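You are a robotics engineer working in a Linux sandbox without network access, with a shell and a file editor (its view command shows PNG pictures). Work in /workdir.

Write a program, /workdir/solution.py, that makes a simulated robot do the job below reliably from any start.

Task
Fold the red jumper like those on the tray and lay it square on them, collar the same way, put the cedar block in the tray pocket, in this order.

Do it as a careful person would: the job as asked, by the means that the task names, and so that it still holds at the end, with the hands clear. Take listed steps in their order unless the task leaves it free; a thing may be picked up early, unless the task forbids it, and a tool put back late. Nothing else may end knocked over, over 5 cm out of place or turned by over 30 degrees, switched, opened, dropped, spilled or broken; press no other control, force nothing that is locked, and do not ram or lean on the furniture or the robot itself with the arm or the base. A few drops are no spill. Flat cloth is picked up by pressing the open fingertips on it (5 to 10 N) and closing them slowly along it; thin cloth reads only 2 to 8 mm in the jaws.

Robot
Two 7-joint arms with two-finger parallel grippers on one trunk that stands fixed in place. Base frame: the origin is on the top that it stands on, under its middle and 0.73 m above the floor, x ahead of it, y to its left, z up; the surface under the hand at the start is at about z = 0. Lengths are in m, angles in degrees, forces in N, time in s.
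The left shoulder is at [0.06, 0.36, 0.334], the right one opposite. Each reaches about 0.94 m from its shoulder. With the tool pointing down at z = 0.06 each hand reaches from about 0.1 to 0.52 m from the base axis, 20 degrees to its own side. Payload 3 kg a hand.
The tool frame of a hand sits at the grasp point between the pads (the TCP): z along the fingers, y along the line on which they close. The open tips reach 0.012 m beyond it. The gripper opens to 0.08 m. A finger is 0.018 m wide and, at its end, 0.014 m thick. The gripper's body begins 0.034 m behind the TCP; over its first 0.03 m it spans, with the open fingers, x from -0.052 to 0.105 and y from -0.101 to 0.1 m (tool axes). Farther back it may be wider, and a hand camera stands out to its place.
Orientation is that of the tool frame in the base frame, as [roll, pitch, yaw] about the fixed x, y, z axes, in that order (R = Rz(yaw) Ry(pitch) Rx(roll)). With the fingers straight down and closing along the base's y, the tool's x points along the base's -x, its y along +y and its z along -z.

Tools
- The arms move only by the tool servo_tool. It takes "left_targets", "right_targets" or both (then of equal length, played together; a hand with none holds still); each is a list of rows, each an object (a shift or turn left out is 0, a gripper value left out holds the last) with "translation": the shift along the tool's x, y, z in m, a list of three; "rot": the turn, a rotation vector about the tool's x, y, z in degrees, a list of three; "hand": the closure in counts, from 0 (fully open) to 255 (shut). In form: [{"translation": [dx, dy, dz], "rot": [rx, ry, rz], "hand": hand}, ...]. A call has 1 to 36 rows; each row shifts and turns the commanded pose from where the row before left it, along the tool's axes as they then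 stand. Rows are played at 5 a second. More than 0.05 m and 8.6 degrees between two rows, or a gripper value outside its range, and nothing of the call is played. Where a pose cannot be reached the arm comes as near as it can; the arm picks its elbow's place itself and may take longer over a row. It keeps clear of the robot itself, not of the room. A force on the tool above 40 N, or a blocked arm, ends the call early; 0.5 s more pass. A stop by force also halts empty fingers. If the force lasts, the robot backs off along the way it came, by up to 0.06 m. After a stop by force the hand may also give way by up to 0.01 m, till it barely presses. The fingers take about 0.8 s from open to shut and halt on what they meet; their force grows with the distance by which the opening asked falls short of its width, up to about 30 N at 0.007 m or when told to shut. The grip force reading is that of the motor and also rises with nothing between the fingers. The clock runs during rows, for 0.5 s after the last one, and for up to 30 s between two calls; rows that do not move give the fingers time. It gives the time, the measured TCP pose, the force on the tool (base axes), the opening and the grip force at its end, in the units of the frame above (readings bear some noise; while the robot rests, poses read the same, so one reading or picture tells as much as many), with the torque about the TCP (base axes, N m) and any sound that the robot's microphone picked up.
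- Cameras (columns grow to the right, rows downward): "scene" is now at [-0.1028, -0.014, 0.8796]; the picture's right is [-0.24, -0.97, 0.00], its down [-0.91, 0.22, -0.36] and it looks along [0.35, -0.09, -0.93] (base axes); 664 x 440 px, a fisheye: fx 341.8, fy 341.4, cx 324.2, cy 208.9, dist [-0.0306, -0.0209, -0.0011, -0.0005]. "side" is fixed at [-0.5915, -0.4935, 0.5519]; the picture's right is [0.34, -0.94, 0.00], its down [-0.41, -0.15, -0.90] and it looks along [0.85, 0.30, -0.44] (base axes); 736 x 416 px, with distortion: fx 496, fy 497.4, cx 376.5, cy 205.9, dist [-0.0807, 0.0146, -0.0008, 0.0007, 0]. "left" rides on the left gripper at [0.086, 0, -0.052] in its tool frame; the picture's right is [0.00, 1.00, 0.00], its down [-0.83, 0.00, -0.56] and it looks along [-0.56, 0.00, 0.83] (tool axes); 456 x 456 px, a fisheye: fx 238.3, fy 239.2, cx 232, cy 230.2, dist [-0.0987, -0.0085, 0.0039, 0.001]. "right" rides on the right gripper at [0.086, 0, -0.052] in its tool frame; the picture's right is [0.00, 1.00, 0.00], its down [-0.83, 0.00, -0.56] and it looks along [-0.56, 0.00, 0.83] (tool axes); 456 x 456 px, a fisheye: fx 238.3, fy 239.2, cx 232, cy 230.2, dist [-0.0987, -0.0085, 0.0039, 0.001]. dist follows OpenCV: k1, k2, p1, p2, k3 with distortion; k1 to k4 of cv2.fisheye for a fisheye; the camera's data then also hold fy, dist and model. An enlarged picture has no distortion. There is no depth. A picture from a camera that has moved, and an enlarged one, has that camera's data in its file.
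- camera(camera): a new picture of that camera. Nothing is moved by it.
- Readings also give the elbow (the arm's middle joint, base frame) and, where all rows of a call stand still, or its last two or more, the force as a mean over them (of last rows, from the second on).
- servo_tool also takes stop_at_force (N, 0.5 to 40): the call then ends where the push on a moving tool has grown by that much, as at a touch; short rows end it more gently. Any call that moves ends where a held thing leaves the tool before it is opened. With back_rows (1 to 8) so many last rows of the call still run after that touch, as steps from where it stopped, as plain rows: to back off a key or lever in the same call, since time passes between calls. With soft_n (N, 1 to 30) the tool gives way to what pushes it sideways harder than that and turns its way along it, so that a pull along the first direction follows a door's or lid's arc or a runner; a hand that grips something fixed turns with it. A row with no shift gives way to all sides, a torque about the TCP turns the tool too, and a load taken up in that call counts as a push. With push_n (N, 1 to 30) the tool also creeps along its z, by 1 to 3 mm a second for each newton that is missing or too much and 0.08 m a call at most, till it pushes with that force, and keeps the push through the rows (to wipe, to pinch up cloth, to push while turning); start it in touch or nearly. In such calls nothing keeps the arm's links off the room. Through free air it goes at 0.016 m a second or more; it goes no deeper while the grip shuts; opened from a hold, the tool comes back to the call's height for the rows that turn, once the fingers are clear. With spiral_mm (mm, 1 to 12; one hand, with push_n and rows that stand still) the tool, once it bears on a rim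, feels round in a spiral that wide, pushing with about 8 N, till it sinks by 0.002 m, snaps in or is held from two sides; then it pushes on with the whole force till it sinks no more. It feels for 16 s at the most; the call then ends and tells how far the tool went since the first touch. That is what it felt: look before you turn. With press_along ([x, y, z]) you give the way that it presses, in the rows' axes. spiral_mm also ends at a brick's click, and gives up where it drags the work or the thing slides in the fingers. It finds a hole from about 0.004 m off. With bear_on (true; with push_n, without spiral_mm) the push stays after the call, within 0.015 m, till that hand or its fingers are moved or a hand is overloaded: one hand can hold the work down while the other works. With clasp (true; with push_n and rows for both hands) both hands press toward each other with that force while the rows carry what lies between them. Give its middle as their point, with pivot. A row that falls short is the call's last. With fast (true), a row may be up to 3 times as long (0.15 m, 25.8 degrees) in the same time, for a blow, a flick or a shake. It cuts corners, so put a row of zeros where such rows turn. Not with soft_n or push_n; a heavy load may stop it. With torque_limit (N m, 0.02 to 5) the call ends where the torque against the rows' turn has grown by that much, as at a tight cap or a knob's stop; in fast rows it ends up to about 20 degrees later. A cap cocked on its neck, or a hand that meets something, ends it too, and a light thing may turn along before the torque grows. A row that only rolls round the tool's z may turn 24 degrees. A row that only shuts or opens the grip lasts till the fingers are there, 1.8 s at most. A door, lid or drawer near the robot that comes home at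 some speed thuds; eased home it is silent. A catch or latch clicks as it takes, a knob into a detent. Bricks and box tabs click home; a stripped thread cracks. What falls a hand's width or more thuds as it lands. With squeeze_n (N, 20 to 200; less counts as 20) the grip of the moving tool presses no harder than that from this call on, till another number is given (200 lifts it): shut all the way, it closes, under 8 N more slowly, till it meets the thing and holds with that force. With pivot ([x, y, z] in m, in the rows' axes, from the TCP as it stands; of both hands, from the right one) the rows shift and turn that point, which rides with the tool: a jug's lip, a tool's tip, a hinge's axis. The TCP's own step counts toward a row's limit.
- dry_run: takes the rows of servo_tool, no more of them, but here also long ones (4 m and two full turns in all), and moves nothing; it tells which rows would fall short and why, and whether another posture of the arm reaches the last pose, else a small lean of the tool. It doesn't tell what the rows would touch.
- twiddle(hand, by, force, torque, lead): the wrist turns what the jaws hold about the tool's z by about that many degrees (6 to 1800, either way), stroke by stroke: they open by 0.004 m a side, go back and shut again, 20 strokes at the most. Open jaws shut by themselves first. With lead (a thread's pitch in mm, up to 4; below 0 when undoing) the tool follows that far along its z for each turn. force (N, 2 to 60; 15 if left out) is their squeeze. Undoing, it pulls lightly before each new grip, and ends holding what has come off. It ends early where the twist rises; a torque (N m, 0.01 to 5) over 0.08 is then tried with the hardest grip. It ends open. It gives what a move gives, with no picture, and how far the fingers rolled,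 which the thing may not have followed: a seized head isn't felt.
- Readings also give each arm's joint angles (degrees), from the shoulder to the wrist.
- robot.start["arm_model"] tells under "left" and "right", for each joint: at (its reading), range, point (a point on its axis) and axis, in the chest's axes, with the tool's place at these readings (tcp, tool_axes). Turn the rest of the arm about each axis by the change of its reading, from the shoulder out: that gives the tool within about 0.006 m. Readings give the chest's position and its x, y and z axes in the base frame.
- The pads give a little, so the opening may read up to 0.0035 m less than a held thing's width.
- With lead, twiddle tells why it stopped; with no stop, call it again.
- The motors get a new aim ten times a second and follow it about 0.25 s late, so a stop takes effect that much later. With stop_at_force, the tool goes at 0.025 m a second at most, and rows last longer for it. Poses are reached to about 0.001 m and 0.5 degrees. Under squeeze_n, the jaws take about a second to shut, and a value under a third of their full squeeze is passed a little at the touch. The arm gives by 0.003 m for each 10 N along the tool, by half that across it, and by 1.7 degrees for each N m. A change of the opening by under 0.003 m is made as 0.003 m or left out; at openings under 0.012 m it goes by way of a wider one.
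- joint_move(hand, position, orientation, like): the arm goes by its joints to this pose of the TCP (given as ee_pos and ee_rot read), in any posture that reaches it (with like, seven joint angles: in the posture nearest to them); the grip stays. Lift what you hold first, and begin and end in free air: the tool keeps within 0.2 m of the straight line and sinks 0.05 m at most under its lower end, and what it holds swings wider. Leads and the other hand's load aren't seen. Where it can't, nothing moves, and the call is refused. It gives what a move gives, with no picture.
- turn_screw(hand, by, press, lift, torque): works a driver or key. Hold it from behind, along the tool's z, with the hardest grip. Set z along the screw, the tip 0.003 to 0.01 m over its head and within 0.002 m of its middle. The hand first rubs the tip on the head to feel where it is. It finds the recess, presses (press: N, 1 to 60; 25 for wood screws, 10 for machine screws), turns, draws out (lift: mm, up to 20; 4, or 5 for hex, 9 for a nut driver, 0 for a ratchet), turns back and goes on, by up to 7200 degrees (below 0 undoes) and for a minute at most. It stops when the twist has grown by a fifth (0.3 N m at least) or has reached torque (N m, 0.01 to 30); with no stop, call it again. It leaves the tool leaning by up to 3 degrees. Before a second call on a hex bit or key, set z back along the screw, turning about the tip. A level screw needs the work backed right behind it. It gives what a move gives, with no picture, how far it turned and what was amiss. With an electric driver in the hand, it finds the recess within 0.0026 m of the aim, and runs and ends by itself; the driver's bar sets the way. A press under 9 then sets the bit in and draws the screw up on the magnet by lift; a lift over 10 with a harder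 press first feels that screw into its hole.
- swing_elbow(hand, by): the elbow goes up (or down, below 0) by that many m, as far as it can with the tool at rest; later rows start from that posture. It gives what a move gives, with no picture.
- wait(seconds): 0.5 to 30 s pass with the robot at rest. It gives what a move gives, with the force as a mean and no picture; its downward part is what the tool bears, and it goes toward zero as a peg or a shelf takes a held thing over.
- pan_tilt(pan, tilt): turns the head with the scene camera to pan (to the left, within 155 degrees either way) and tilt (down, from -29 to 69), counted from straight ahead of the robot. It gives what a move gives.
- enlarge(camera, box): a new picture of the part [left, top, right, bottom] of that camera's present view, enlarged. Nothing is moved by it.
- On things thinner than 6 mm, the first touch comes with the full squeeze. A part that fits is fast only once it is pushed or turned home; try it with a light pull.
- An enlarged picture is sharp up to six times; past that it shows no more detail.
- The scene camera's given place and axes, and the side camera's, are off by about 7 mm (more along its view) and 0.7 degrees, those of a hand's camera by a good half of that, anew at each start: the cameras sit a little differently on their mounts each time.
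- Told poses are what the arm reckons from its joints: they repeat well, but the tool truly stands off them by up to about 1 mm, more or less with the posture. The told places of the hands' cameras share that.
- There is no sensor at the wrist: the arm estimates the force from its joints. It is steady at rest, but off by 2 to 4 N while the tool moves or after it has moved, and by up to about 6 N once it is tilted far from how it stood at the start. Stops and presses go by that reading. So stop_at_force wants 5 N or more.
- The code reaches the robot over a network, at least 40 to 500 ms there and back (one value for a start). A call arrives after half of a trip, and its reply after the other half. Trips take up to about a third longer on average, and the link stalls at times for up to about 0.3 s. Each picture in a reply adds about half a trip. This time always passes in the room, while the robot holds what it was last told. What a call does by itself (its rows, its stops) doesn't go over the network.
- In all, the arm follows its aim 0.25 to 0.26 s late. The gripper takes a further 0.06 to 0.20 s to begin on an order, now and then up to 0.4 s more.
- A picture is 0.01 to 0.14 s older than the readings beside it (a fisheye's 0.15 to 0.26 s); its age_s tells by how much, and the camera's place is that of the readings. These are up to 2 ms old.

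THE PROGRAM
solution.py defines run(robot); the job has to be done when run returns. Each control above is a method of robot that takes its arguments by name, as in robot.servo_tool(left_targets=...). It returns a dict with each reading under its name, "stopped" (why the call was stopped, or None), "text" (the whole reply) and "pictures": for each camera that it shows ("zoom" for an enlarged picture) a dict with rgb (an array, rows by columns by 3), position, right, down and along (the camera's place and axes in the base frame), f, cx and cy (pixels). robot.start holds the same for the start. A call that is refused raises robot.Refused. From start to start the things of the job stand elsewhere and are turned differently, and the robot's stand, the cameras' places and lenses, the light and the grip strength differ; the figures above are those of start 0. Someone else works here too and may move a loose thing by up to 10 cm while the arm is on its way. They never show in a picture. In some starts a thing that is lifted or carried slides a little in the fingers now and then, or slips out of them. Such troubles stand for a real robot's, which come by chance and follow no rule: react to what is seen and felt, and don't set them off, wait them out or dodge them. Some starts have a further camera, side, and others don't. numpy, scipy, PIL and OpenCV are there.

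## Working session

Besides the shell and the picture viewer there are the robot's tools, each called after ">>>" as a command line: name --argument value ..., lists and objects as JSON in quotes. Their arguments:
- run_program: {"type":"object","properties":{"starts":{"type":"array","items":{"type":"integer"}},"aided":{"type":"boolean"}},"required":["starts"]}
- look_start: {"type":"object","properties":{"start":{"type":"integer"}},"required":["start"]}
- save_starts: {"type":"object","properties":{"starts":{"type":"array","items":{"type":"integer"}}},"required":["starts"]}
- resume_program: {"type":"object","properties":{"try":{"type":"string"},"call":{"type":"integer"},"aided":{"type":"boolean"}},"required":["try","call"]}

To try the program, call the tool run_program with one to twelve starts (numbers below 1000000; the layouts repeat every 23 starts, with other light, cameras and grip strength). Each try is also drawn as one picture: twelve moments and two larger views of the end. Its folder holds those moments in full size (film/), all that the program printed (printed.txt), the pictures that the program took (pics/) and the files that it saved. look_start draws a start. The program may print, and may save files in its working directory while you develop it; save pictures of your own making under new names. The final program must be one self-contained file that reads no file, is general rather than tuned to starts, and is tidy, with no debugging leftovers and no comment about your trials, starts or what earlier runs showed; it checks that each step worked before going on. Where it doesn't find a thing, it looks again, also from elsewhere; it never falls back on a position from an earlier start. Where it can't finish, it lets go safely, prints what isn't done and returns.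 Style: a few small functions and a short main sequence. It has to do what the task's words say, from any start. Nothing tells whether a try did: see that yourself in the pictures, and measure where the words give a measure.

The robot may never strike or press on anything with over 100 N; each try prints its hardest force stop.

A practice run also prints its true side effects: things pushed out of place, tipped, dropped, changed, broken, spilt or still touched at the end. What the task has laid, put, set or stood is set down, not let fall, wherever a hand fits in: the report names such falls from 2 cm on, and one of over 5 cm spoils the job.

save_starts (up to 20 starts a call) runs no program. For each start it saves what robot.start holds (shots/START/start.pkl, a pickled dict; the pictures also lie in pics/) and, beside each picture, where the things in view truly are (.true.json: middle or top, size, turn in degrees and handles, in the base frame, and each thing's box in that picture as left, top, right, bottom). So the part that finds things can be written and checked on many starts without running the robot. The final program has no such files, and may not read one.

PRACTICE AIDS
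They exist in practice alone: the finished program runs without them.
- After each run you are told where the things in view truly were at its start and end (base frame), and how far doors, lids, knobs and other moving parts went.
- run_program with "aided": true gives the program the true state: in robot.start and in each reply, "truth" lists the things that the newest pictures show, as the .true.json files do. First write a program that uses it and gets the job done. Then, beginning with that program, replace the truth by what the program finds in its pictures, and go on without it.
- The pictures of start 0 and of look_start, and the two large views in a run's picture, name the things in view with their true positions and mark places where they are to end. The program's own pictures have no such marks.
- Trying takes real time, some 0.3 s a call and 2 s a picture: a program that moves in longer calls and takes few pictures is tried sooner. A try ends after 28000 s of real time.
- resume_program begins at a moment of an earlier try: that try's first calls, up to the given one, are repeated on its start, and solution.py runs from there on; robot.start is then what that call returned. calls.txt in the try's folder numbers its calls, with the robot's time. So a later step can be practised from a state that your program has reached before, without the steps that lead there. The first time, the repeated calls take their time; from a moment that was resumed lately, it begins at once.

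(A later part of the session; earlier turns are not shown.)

```bash
cd /workdir; ls; ls fin dev | head -100; wc -l fin/*.py; cat fin/a_arms.py
```

```text
dev
fin
pics
runs
shots
solution.py
start0
tmp
dev:
base.py
chk.sh
core.py
core_old.py
core_v2.py
core_v3.py
core_v4.py
core_v5.py
core_v6.py
e1.py
e10.py
e11.py
e12.py
e2.py
e3.py
e4.py
e5.py
e6.py
e7.py
e8.py
e9.py
fin_v1
k1.py
kin.py
lg.py
lib.py
mont.py
ov.py
raw.py
see.py
see_v2.py
see_v3.py
t1.py
t2.py
t3.py
t4.py
t5.py
t6.py
t_col.py
t_hang.py
tb.py
tb2.py
tv.py

fin:
a_arms.py
b_see.py
c_job.py
make.py
  339 fin/a_arms.py
  174 fin/b_see.py
  363 fin/c_job.py
   17 fin/make.py
  893 total
"""Fold the red jumper, lay it on the pile in the tray, then put the cedar block in the tray's pocket.

The jumper is hung up by one cuff, stretched between both and laid down doubled, front outward. Its hem is brought
level with the collar, the sleeves are folded over it, and the bundle is turned over onto the pile by its collar end.
All places are in the base frame, mirrored so that the jumper and the "near" arm are at positive y.
"""
import time, pickle, os, traceback  #dbg
from contextlib import suppress

import cv2
import numpy as np
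from scipy import ndimage
from scipy.spatial.transform import Rotation as Rot
np.set_printoptions(suppress=True)  #dbg
START = int(os.getcwd().split('start')[-1].split('_')[0]) if 'start' in os.getcwd() else 0  #dbg
K = START // 23  #dbg
def log(*a):  #dbg
    with open('log.txt', 'a') as f: print(*[np.round(x, 3) if isinstance(x, (float, np.ndarray, np.floating)) else x for x in a], file=f)  #dbg

NEAR, FAR = HANDS = ("near", "far")
SIDE = {NEAR: 1, FAR: -1}
HOME = {NEAR: np.array([0.36, 0.64, 0.24, 0, 0, 0]), FAR: np.array([0.4, -0.28, 0.24, 70, 0, 0])}
UP = np.array([0, 0, 1.0, 0, 0, 0])
TOOL_DOWN = np.diag([-1.0, 1.0, -1.0])
CAMERA_AT = np.array([0.086, 0.0, -0.052])
PALM = np.array([[x, y, -0.034] for x in (-0.035, 0.035) for y in (-0.105, -0.05, 0.05, 0.105)] + [[-0.052, 0, -0.034], [0.11, 0, -0.036]])
WRIST_BACK, WRIST_ASIDE, UPPER_ARM, FOREARM = 0.207, 0.088, 0.3266, 0.3928
FOLDED, STRETCHED, ELBOW_BACK = 0.25, 0.69, 1.88
BASE_CLEAR, WALL_CLEAR = 0.195, 0.075

BLOCK, BLOCK_GRIP = np.array([0.07, 0.032]), 0.02
TRAY_WIDTH, TRAY_LENGTH, POCKET_IN, POCKET_FLOOR, POCKET_RIM = 0.23, 0.32, 0.039, 0.006, 0.03
PILE_TOP, PILE_WIDEST = 0.057, 0.042
HANG_HEIGHT = 0.78

CELL = 0.002
GRID = np.mgrid[-0.2:0.8:CELL, -1:1:CELL].transpose(1, 2, 0)


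class Trouble(Exception):
    """A step didn't come out as it should."""


def expect(condition, otherwise):
    if not condition:
        raise Trouble(otherwise)


def other(hand):
    return FAR if hand == NEAR else NEAR


def unit(v):
    return np.asarray(v, float) / (np.linalg.norm(v, axis=-1, keepdims=True) + 1e-12)


def heading(v):
    return np.degrees(np.arctan2(v[1], v[0]))


def toward(angle):
    return np.array([np.cos(np.radians(angle)), np.sin(np.radians(angle))])


def wrap(angle):
    return (angle + 180) % 360 - 180


def counts(width):
    return int(round(255 * (1 - width / 0.08)))


def pose(xy, z, yaw, lean=(0, 0)):
    """x, y, z, the yaw that the hand's camera faces, and the lean of the fingertips in x and y."""
    return np.array([xy[0], xy[1], z, yaw, lean[0], lean[1]], float)


def rotation(p):
    lean = Rot.from_rotvec([p[5], -p[4], 0], degrees=True)
    return (lean * Rot.from_euler("z", p[3], degrees=True)).as_matrix() @ TOOL_DOWN


def palm(p, leans):
    """The corners of the gripper's body at this pose, for each of the leans."""
    tilts = Rot.from_rotvec(leans @ [[0, -1, 0], [1, 0, 0]], degrees=True).as_matrix()
    return p[:3] + (tilts @ rotation(pose(p, 0, p[3])) @ PALM.T).transpose(0, 2, 1)


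def view(xy, height, yaw, lean=20):
    """The pose that puts a hand's camera over this place, with the fingers out of its way."""
    p = pose(xy, height, yaw, -lean * toward(yaw))
    p[:3] -= rotation(p) @ CAMERA_AT
    return p


class Arms:
    """The robot's two arms and their cameras."""

    def __init__(self, robot):
        self.robot, self.now = robot, robot.start
        self.wall, self.ground, self.folded = 0.6, lambda xy: 0.0, FOLDED
        self.shut = dict.fromkeys(HANDS, False)
        self.n = 0  #dbg
        self.face(1)

    def face(self, side):
        """Call the left arm (1) or the right arm (-1) the near one."""
        self.mirror = np.array([1.0, side, 1.0])
        self.name = dict(zip(HANDS[::side], ("left", "right")))
        feet = {h: self.robot.start["arm_model"][self.name[h]]["point"][0] for h in HANDS}
        self.shoulder = {h: (np.array([*feet[h][:2], 0]) + self.now["chest position"]) * self.mirror for h in HANDS}
        self.aim = dict(HOME)
        self.aim = {h: self.measured(h) for h in HANDS}

    def call(self, name, **arguments):
        t = time.time()  #dbg
        self.n += 1  #dbg
        try:
            reply = getattr(self.robot, name)(**arguments)
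        except self.robot.Refused as refusal:
            log(f"[{self.n}] {name} REFUSED {refusal}")  #dbg
            raise Trouble(str(refusal))
        if "left_ee_pos" in reply:
            self.now = reply
        extra = [l for l in reply['text'].split('\n') if l.split(':')[0] not in self.robot.start and not any(k in l for k in ('joints allow', 'mean force', 'so far', 'stopped in'))] if name not in ('camera', 'enlarge') else ''  #dbg
        if name not in ('camera', 'enlarge'): log(f"[{self.n}] {name} real {time.time()-t:.0f} sim {reply.get('time')} {str(reply.get('stopped') or '')[:110]} {str(extra or '')[:260]}")  #dbg
        return reply

    def show(self, h):  #dbg
        r, n = self.now, self.name[h]  #dbg
        log('   ', h, self.at(h), self.aim[h][3:].round(), 'F', r[n+'_force'], 'w', str(r[n+'_gripper_width']), 'q', np.round(r[n+'_joint angles']).astype(int).tolist(), 'elb', np.round(self.mirror * r[n+'_elbow'], 2), 'ELBOWBACK' * (r[n+'_elbow'][0] < -0.07))  #dbg
#dbg
    def truth(self, name='red jumper'):  #dbg
        for x in self.now.get('truth') or []:  #dbg
            if x['name'] == name: return {k: np.array(v) * self.mirror if k in ('centre', 'top', 'own_corners', 'neck', 'corners') else v * self.mirror[1] if k == 'yaw' else v for k, v in x.items()}  #dbg
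#dbg
    def tr(self):  #dbg
        t = self.truth()  #dbg
        if t: log('    T', *[np.round(t[k], 3).tolist() for k in ('own_corners', 'neck', 'lies_open', 'top_z')])  #dbg
#dbg
    def shot(self, tag, point=None, half=0.25, camera='scene'):  #dbg
        camera = self.name.get(camera, camera)  #dbg
        if camera not in self.robot.start['pictures']: return  #dbg
        if point is None:  #dbg
            pic = self.call('camera', camera=camera)['pictures'][camera]  #dbg
        else:  #dbg
            pic = self.seen[camera]; u, v = project(pic, point); h = pic['f'] * half / np.linalg.norm(np.array(point) - pic['position']); H, W = pic['rgb'].shape[:2]  #dbg
            pic = self.call('enlarge', camera=camera, box=[int(x) for x in (max(u - h, 0), max(v - h, 0), min(u + h, W), min(v + h, H))])['pictures']['zoom']  #dbg
        pic = self.keep(pic, tag)  #dbg
        if point is None: self.seen[camera] = pic  #dbg
#dbg
    seen = {}  #dbg
    def keep(self, pic, tag):  #dbg
        pic = {**pic, **{k: np.array(pic[k]) * self.mirror for k in ("position", "right", "down", "along")}}  #dbg
        pic['truth'] = self.truth(); pic['all'] = {x['name']: self.truth(x['name']) for x in self.now.get('truth') or []}  #dbg
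        pickle.dump(pic, open(f'{self.n:03d}_{tag}.pkl', 'wb'))  #dbg
        return pic  #dbg
#dbg
    tag = 'pic'  #dbg
    def snap(self, hand):
        pic = self.call("camera", camera=self.name[hand])["pictures"][self.name[hand]]
        self.seen[self.name[hand]] = self.keep(pic, self.tag); self.tr()  #dbg
        return {**pic, **{k: np.array(pic[k]) * self.mirror for k in ("position", "right", "down", "along")}}

    def at(self, hand):
        return self.mirror * self.now[self.name[hand] + "_ee_pos"]

    def mirrored(self, axes):
        return axes * np.outer(self.mirror, self.mirror)

    def axes(self, hand):
        return self.mirrored(Rot.from_euler("xyz", self.now[self.name[hand] + "_ee_rot"], degrees=True).as_matrix())

    def width(self, hand):
        return self.now[self.name[hand] + "_gripper_width"]

    def has_cloth(self, hand):
        return 0.001 < self.width(hand) < 0.02

    def measured(self, hand):
        axes = self.axes(hand)
        lean = np.degrees(np.arccos(np.clip(-axes[2, 2], -1, 1))) * unit(axes[:2, 2])
        upright = rotation(pose((0, 0), 0, 0, lean)).T @ axes
        yaw = self.aim[hand][3] + wrap(-heading(upright[:, 0]) - self.aim[hand][3])
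        return pose(self.at(hand), self.at(hand)[2], yaw, lean)

    def outward(self, hand, xy):
        return unit(np.asarray(xy)[:2] - self.shoulder[hand][:2])

    def inside(self, xy):
        """That place, or the nearest one that is clear of the arms' bases and the wall."""
        return np.array([np.clip(xy[0], BASE_CLEAR, self.wall - WALL_CLEAR), xy[1]])

    def strain(self, hand, p, leans):
        """For each lean, by how much the arm is folded, stretched, tipped back or out toward the wall too far."""
        size = np.radians(np.linalg.norm(leans, axis=1, keepdims=True))
        tips = np.hstack([np.sin(size) * unit(leans), -np.cos(size)])
        back = np.r_[-self.outward(hand, p), 0]
        wrist = p[:3] - WRIST_BACK * tips + WRIST_ASIDE * unit(back - (tips @ back)[:, None] * tips)
        reach = np.linalg.norm(wrist - self.shoulder[hand], axis=1)
        rise = np.arcsin((wrist[:, 2] - self.shoulder[hand][2]) / reach)
        rise += np.arccos(np.clip((UPPER_ARM ** 2 + reach ** 2 - FOREARM ** 2) / (2 * UPPER_ARM * reach), -1, 1))
        front = palm(p, leans)[..., 0].max(1)
        return np.max([self.folded - reach, reach - STRETCHED, 0.2 * (rise - ELBOW_BACK), front - self.wall, 0 * reach], axis=0)

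    def eased(self, hand, p):
        """The pose, leant toward or away from the shoulder just enough to be in easy reach."""
        more = np.arange(-60, 65, 0.5)
        leans = p[4:] + more[:, None] * self.outward(hand, p)
        return np.r_[p[:4], leans[np.argmin(np.abs(more) + 1e4 * self.strain(hand, p, leans))]]

    def clear(self, hand, p, leans, margin):
        """For each lean, whether the pose is in easy reach with the gripper's body this far above tray and pile."""
        corners = palm(p, leans)
        return (self.strain(hand, p, leans) < 0.002) & (corners[..., 2] > self.ground(corners[..., :2]) + margin).all(1)

    def stance(self, hand, xy, z, yaw, flips=(0, 180, -180)):
        """A pose in reach and clear of the tray, with level fingertips that close as nearly across this yaw as can be."""
        for turn in sorted(range(-90, 91, 5), key=abs):
            for flip in flips:
                p = pose(xy, z, yaw + turn + flip)
                if -200 < SIDE[hand] * (p[3] - heading(self.outward(hand, xy))) < 110:
                    leans = np.array(sorted(range(-35, 16), key=abs))[:, None] * toward(p[3])
                    good = self.clear(hand, p, leans, 0.012)
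                    if good.any():
                        return np.r_[p[:4], leans[np.argmax(good)]]
        raise Trouble(f"the {self.name[hand]} hand can't reach {np.round(xy * self.mirror[:2], 2)}")

    def go(self, hand, p):
        """Take an empty hand through free air to a pose, elbow up; near the wall it keeps to straight lines."""
        def inboard(q):
            return self.eased(hand, pose((self.wall - 0.2, q[1]), max(q[2], 0.2), q[3]) if q[0] > self.wall - 0.17 else q)
        if np.allclose(self.aim[hand][:4], p[:4], atol=0.01):
            return
        if self.aim[hand][0] > self.wall - 0.17:
            self.move({hand: [inboard(self.aim[hand])]})
        via = inboard(p)
        ends = [self.aim[hand][:2] - self.shoulder[hand][:2], via[:2] - self.shoulder[hand][:2]]
        arc = np.linspace(*np.linalg.norm(ends, axis=1)) * toward(np.linspace(*map(heading, ends)))[0]
        if self.shoulder[hand][0] + arc.max() > self.wall - 0.16:
            self.move({hand: [via]})
        swing, reach = heading(self.outward(hand, via)), np.linalg.norm(via[:2] - self.shoulder[hand][:2])
        like = [-SIDE[hand] * swing, 90 * (reach - 0.2 - via[2]), 0, 120, 0, 55, SIDE[hand] * (via[3] - swing)]
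        turn = Rot.from_matrix(self.mirrored(rotation(via))).as_euler("xyz", degrees=True)
        try:
            self.call("joint_move", hand=self.name[hand], position=(via[:3] * self.mirror).tolist(),
                      orientation=turn.tolist(), like=[float(v) for v in like])
        except Trouble:
            return self.move({hand: [p]})
        self.aim[hand] = via
        self.show(hand)  #dbg
        self.check([hand])
        if p[0] > via[0]:
            self.move({hand: [p]})

    def check(self, hands):
        short = max(np.linalg.norm(self.at(h) - self.aim[h][:3]) for h in hands)
        if self.now["stopped"] or short > 0.01:
            self.aim.update({h: self.measured(h) for h in hands})
            log('SHORT', short)  #dbg
            expect(short < 0.04, self.now["stopped"] or "a hand fell short")

    def path(self, ways, speed):
        """Way points of each hand, turned into poses a fifth of a second apart."""
        start, steps = {h: self.measured(h) for h in ways}, {h: [] for h in ways}
        for ends in zip(*[zip([start[h]] + w[:-1], w) for h, w in ways.items()]):
            legs = np.array([[self.eased(h, p) for p in np.linspace(a, b, 25)] for h, (a, b) in zip(ways, ends)])
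            legs[:, 0] = [([start[h]] + steps[h])[-1] for h in ways]
            gaps = np.diff(legs, axis=1)
            cost = np.maximum(np.linalg.norm(gaps[..., :3], axis=2) * 5 / speed, np.linalg.norm(gaps[..., 3:], axis=2) / 7.5)
            clock = np.r_[0, np.cumsum(cost.max(0) + 1e-6)]
            ticks = np.linspace(0, clock[-1], int(np.ceil(clock[-1])) + 1)[1:]
            for h, leg in zip(ways, legs):
                steps[h] += list(np.array([np.interp(ticks, clock, c) for c in leg.T]).T)
        return {h: [*s[:-1], 0.4 * ([start[h]] + s)[-2] + 0.6 * s[-1], s[-1]] for h, s in steps.items()}

    def rows(self, hand, poses):
        here, axes, rows = self.at(hand), self.axes(hand), []
        for p in poses:
            then = rotation(p)
            rows.append({"translation": (axes.T @ (p[:3] - here) * self.mirror).tolist(),
                         "rot": Rot.from_matrix(self.mirrored(axes.T @ then)).as_rotvec(degrees=True).tolist()})
            here, axes = p[:3], then
        return rows

    def reaches(self, hand, way):
        steps = self.path({hand: way}, 0.23)[hand]
        rows = self.rows(hand, steps[::-(len(steps) // 36 + 1)][::-1])
        return "every row is in reach" in self.call("dry_run", **{self.name[hand] + "_targets": rows})["text"]

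    def play(self, rows, **options):
        """Play the rows, and tell whether they ran to their end."""
        self.shut.update({h: row["hand"] == 255 for h in rows for row in rows[h] if "hand" in row})
        for first in range(0, max(map(len, rows.values())), 36):
            self.call("servo_tool", **{self.name[h] + "_targets": r[first:first + 36] for h, r in rows.items()}, **options)
            if self.now["stopped"]:
                break
        for h in rows: self.show(h)  #dbg
        return not self.now["stopped"]

    def move(self, ways, speed=0.23, opening=None, rest=0):
        """Take the hands through their way points together."""
        steps = self.path(ways, speed)
        rows = {h: self.rows(h, s + s[-1:] * rest) for h, s in steps.items()}
        for h in ways:
            self.aim[h] = steps[h][-1]
            if opening is not None:
                rows[h][0]["hand"] = counts(opening)
        self.play(rows)
        self.check(ways)

    def together(self, *pairs, **options):
        self.move({h: [pair[h] for pair in pairs] for h in HANDS}, **options)

    def feel(self, ends, speed=0.025):
        """Move slowly till the hands meet resistance, and tell whether they came all the way."""
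        free = self.play({h: self.rows(h, s) for h, s in self.path({h: [p] for h, p in ends.items()}, speed).items()}, stop_at_force=7)
        self.aim.update({h: self.measured(h) for h in ends})
        return free

    def fingers(self, hands, width):
        self.play({h: [{"hand": counts(width)}] for h in hands})

    def let_go(self, hands, width=0.03, rise=0.09):
        self.fingers(hands, width)
        self.move({h: [self.aim[h] + rise * UP] for h in hands})

    def put_down(self):
        """Lower whatever the hands hold till it rests, let go of it, and take the hands out of the way."""
        for hand in HANDS:
            with suppress(Trouble):
                if self.shut[hand] and self.width(hand) > 0.001:
                    low = self.aim[hand] + (self.ground(self.aim[hand][:2]) + BLOCK_GRIP - self.aim[hand][2]) * UP
                    self.move({hand: [low + 0.04 * UP]})
                    self.feel({hand: low})
            with suppress(Trouble):
                self.fingers([hand], min(self.width(hand) + 0.03, 0.08))
                if self.aim[hand][2] < 0.15:
                    self.move({hand: [self.aim[hand] + 0.05 * UP, pose(self.inside(self.aim[hand] + 0.1 * (self.aim[hand][0] < 0.15)), 0.2, self.aim[hand][3])]})
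```

```bash
cd /workdir; cat fin/b_see.py
```

```text
class Frame:
    """Axes on the table: v runs along, u runs across toward the near arm's side."""

    def __init__(self, origin, along):
        self.origin, self.along = np.array(origin), unit(along)
        self.side = self.along[::-1] * (-1, 1) * np.sign(self.along[0])
        self.turn = heading(self.side) - 90

    def at(self, u, v):
        return self.origin + u * self.side + v * self.along

    def of(self, points):
        return (points - self.origin) @ np.array([self.side, self.along]).T


def project(pic, points):
    """Where points show in a fisheye picture."""
    x, y, z = [(np.asarray(points) - pic["position"]) @ pic[axis] for axis in ("right", "down", "along")]
    r = np.hypot(x, y) + 1e-12
    angle = np.arctan2(r, z)
    spread = np.where(angle < 1.3, angle * np.polyval(np.r_[pic["dist"][3::-1], 1], angle ** 2), 100) / r if pic.get('model') == 'fisheye' else np.where(angle < 1.3, np.tan(angle), 100) / r  #dbg
    if False:  #dbg
      \spread = np.where(angle < 1.3, angle * np.polyval(np.r_[pic["dist"][3::-1], 1], angle ** 2), 100) / r
    return np.stack([pic["cx"] + pic["f"] * x * spread, pic["cy"] + pic.get("fy", pic["f"]) * y * spread], -1)


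def largest(mask):
    n, labels, stats, _ = cv2.connectedComponentsWithStats(ndimage.binary_opening(mask, np.ones((3, 3))).astype(np.uint8))
    return labels == 1 + np.argmax(stats[1:, 4]) if n > 1 else labels > 0


def span(values):
    expect(len(values) > 10, "too little of it is seen")
    return np.percentile(values, [0.5, 99.5])


class Sight:
    """A picture as it would look from straight above the height z, sorted by colour against the table's wood."""

    def __init__(self, pic, z=0.003):
        pixels = project(pic, np.dstack([GRID, np.full(GRID.shape[:2], z)])).astype(np.float32)
        rgb = cv2.remap(pic["rgb"], pixels[..., 0], pixels[..., 1], cv2.INTER_LINEAR)
        self.rgb = rgb  #dbg
        seen = rgb.max(-1) > 12
        r, g, b = np.log(cv2.GaussianBlur(rgb.astype(np.float32), (0, 0), 0.8) + 4).transpose(2, 0, 1)
        self.distance = np.linalg.norm(GRID - pic["position"][:2], axis=-1)
        sample = seen & (g - b > 0.25) & (r - g > 0.05) & (r - g < g - b) & (self.distance < 0.4)
        expect(sample.any(), "the table isn't in view")
        red, yellow, light = [c - np.median(c[sample]) for c in (r - g, g - b, g)]
        self.light, warm = light, red - 0.3 * yellow + 0.13 * np.minimum(light, 0)
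        self.warm, self.yellow = warm, yellow  #dbg
        self.cedar = seen & (warm > 0.06) & (warm < 0.185) & (yellow > -0.22) & (light > -1.0)
        self.wood = seen & (np.abs(red) < 0.2) & (yellow > -0.15) & (light > -0.45)
        self.grey = seen & (red < 0) & (yellow < -0.17)
        self.red = seen & (red - yellow > 0.42) & (red > 0.25) & (yellow < -0.08)
        self.brown = seen & (red > 0.17) & (light < -0.25) & ~self.red


class Cloth:
    """The red jumper's outline at the height z."""

    def __init__(self, pic, z=0.003):
        sight = Sight(pic, z)
        self.pic, self.light = pic, sight.light
        self.mask = ndimage.binary_fill_holes(largest(ndimage.binary_closing(sight.red, np.ones((3, 3)))))
        self.points = GRID[self.mask]
        expect(len(self.points) * CELL ** 2 > 0.003, "the red jumper isn't in view")

    def tip(self):
        """A place on the narrow end that sticks out most from the heap, and the heading from it into the cloth."""
        depth = cv2.distanceTransform(self.mask.astype(np.uint8), cv2.DIST_L2, 5)
        full = cv2.GaussianBlur(self.mask.astype(np.float32), (0, 0), 0.015 / CELL)[self.mask]
        tip = self.points[np.argmax(np.linalg.norm(self.points - GRID[depth > 0.9 * depth.max()].mean(0), axis=1) - 0.1 * full)]
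        inward = unit(self.points[np.linalg.norm(self.points - tip, axis=1) < 0.04].mean(0) - tip)
        return tip + 0.008 * inward, heading(inward)

    def cuff(self, way):
        """The middle of the end that reaches farthest that way, and the heading from it along the sleeve."""
        reach = self.points @ way
        gap = np.linalg.norm(self.points - self.points[reach > reach.max() - 0.002].mean(0), axis=1)
        expect(gap.max() > 0.11, "no sleeve is in view")
        inward = unit(self.points[(gap > 0.06) & (gap < 0.11)].mean(0) - self.points[gap < 0.06].mean(0))
        depth = self.points[gap < 0.08] @ inward
        return self.points[gap < 0.08][depth < depth.min() + 0.03].mean(0), heading(inward)

    def body(self, f):
        """The frame on the middle of the fold, the doubled body's length at either side and its width at the far end."""
        for _ in range(2):
            u, v = f.of(self.points).T
            folds, tops = np.array([span(v[np.abs(u - at) < 0.015]) for at in (-0.06, 0.06)]).T
            sides = span(u[(v > tops.mean() - 0.035) & (np.abs(u) < 0.19)])
            f = Frame(f.at(sides.mean(), folds.mean()), f.along - f.side * (folds[1] - folds[0]) / 0.12)
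        return f, tops - folds, np.ptp(sides)

    def creases(self, f, half, length):
        """How dark the darkest lines are in this part of the cloth."""
        u, v = np.moveaxis(f.of(GRID), -1, 0)
        lines = cv2.GaussianBlur(self.light, (0, 0), 3) - cv2.GaussianBlur(self.light, (0, 0), 0.7)
        return np.percentile(lines[(np.abs(u) < half) & (v > 0.02) & (v < length)], 98)


def find_block(pic, z=0.011):
    """The middle and heading of the block: the cedar-coloured patch that has its shape."""
    sight, fits = Sight(pic, z), []
    labels, _ = ndimage.label(ndimage.binary_opening(sight.cedar & (sight.distance < 0.42), np.ones((5, 5))))
    for label, part in enumerate(ndimage.find_objects(labels), 1):
        points = GRID[part][ndimage.binary_fill_holes(labels[part] == label)]
        middle, size, angle = cv2.minAreaRect(points.astype(np.float32))
        fill = len(points) * CELL ** 2 / np.prod(np.add(size, CELL))
        misfit = np.abs(np.sort(size)[::-1] - BLOCK - 0.006).max()
        if fill > 0.75 and misfit < 0.018:
            fits.append((misfit, angle + 90 * (size[0] < size[1]), *middle))
    log('block', np.array(fits))  #dbg
    expect(fits, "the cedar block isn't in view")
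    return np.array(min(fits)[2:]), min(fits)[1]


def find_tray(pic):
    """The frame in the middle of the tray's pocket, whose v runs toward the pile."""
    points = GRID[largest(Sight(pic, POCKET_RIM).brown)]
    expect(len(points) * CELL ** 2 > 0.012, "the tray isn't in view")
    middle, size, angle = cv2.minAreaRect(points.astype(np.float32))
    along = toward(angle + 90 * (abs(size[0] - TRAY_WIDTH) < abs(size[1] - TRAY_WIDTH)))
    f = Frame(middle, along * np.sign((middle - points.mean(0)) @ along))
    u, v = f.of(points).T
    sides = span(u[v < span(v)[0] + 0.06])
    expect(abs(np.ptp(sides) - TRAY_WIDTH) < 0.025, "the tray's pocket isn't in full view")
    return Frame(f.at(sides.mean(), span(v)[0] + POCKET_IN), f.along)


class Table:
    """The table's far edge, the tray and the pile on it."""

    def __init__(self, pic):
        self.tray, sight = find_tray(pic), Sight(pic, PILE_WIDEST)
        self.edge = span(GRID[largest(Sight(pic).wood).sum(1) > 0.1 / CELL, 0, 0])[1]
        top = largest(sight.grey & (np.abs(self.tray.of(GRID) - (0, 0.17)) < (0.11, 0.125)).all(-1))
        uv = self.tray.of(GRID[top])
        spans = np.array([span(c) for c in uv.T])
        self.spot, self.size = spans.mean(1), np.ptp(spans, axis=1) + 0.008
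        expect(self.size.min() > 0.14, "the pile isn't in view")
        self.neckline = min((-1, 1), key=lambda end: sight.light[top][(np.abs(uv - self.spot - (0, 0.045 * end)) < 0.03).all(1)].mean())
        side = np.array([self.tray.at(TRAY_WIDTH / 2, v - POCKET_IN) for v in np.linspace(0, TRAY_LENGTH, 9)])
        self.rim = side[side[:, 0] >= min(0.22, side[:, 0].max()), 1].max()
        self.ahead, self.top = np.sign(self.pile().along[0]), PILE_TOP
        x = min(self.edge - 0.055, 0.38)
        side = np.array([self.tray.at(-TRAY_WIDTH / 2, v - POCKET_IN) for v in np.linspace(0, TRAY_LENGTH, 9)])
        self.park = np.array([x, max(side[np.argmin(np.abs(side[:, 0] - x)), 1] - 0.12, -0.35)])

    def pile(self):
        """The frame in the middle of the pile, whose v runs toward the collar."""
        return Frame(self.tray.at(*self.spot), self.tray.along * self.neckline)

    def on_pile(self, xy, margin=0.0):
        return (np.abs(self.pile().of(xy)) < self.size / 2 + margin).all(-1)

    def ground(self, xy):
        on_tray = (np.abs(self.tray.of(xy) - (0, TRAY_LENGTH / 2 - POCKET_IN)) < np.array([TRAY_WIDTH, TRAY_LENGTH]) / 2 + 0.01).all(-1)
        return np.where(self.on_pile(xy, 0.01), self.top, POCKET_RIM * on_tray)


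def search(b, hand, xy, find, height=0.42, yaw=None):
    """Look down at a place, and from round about it if need be, till find() makes sense of a picture."""
    b.go(other(hand), HOME[other(hand)])
    for left, shift in zip((3, 2, 1, 0), ((0, 0), (0.08, 0.05), (0, -0.2), (0, 0.2))):
        b.go(hand, view(np.add(xy, shift), height, 90 * (hand == FAR) if yaw is None else yaw))
        try:
            return find(b.snap(hand))
        except Trouble:
            log('NOT FOUND', traceback.format_exc()[-200:])  #dbg
            if not left:
                raise
```

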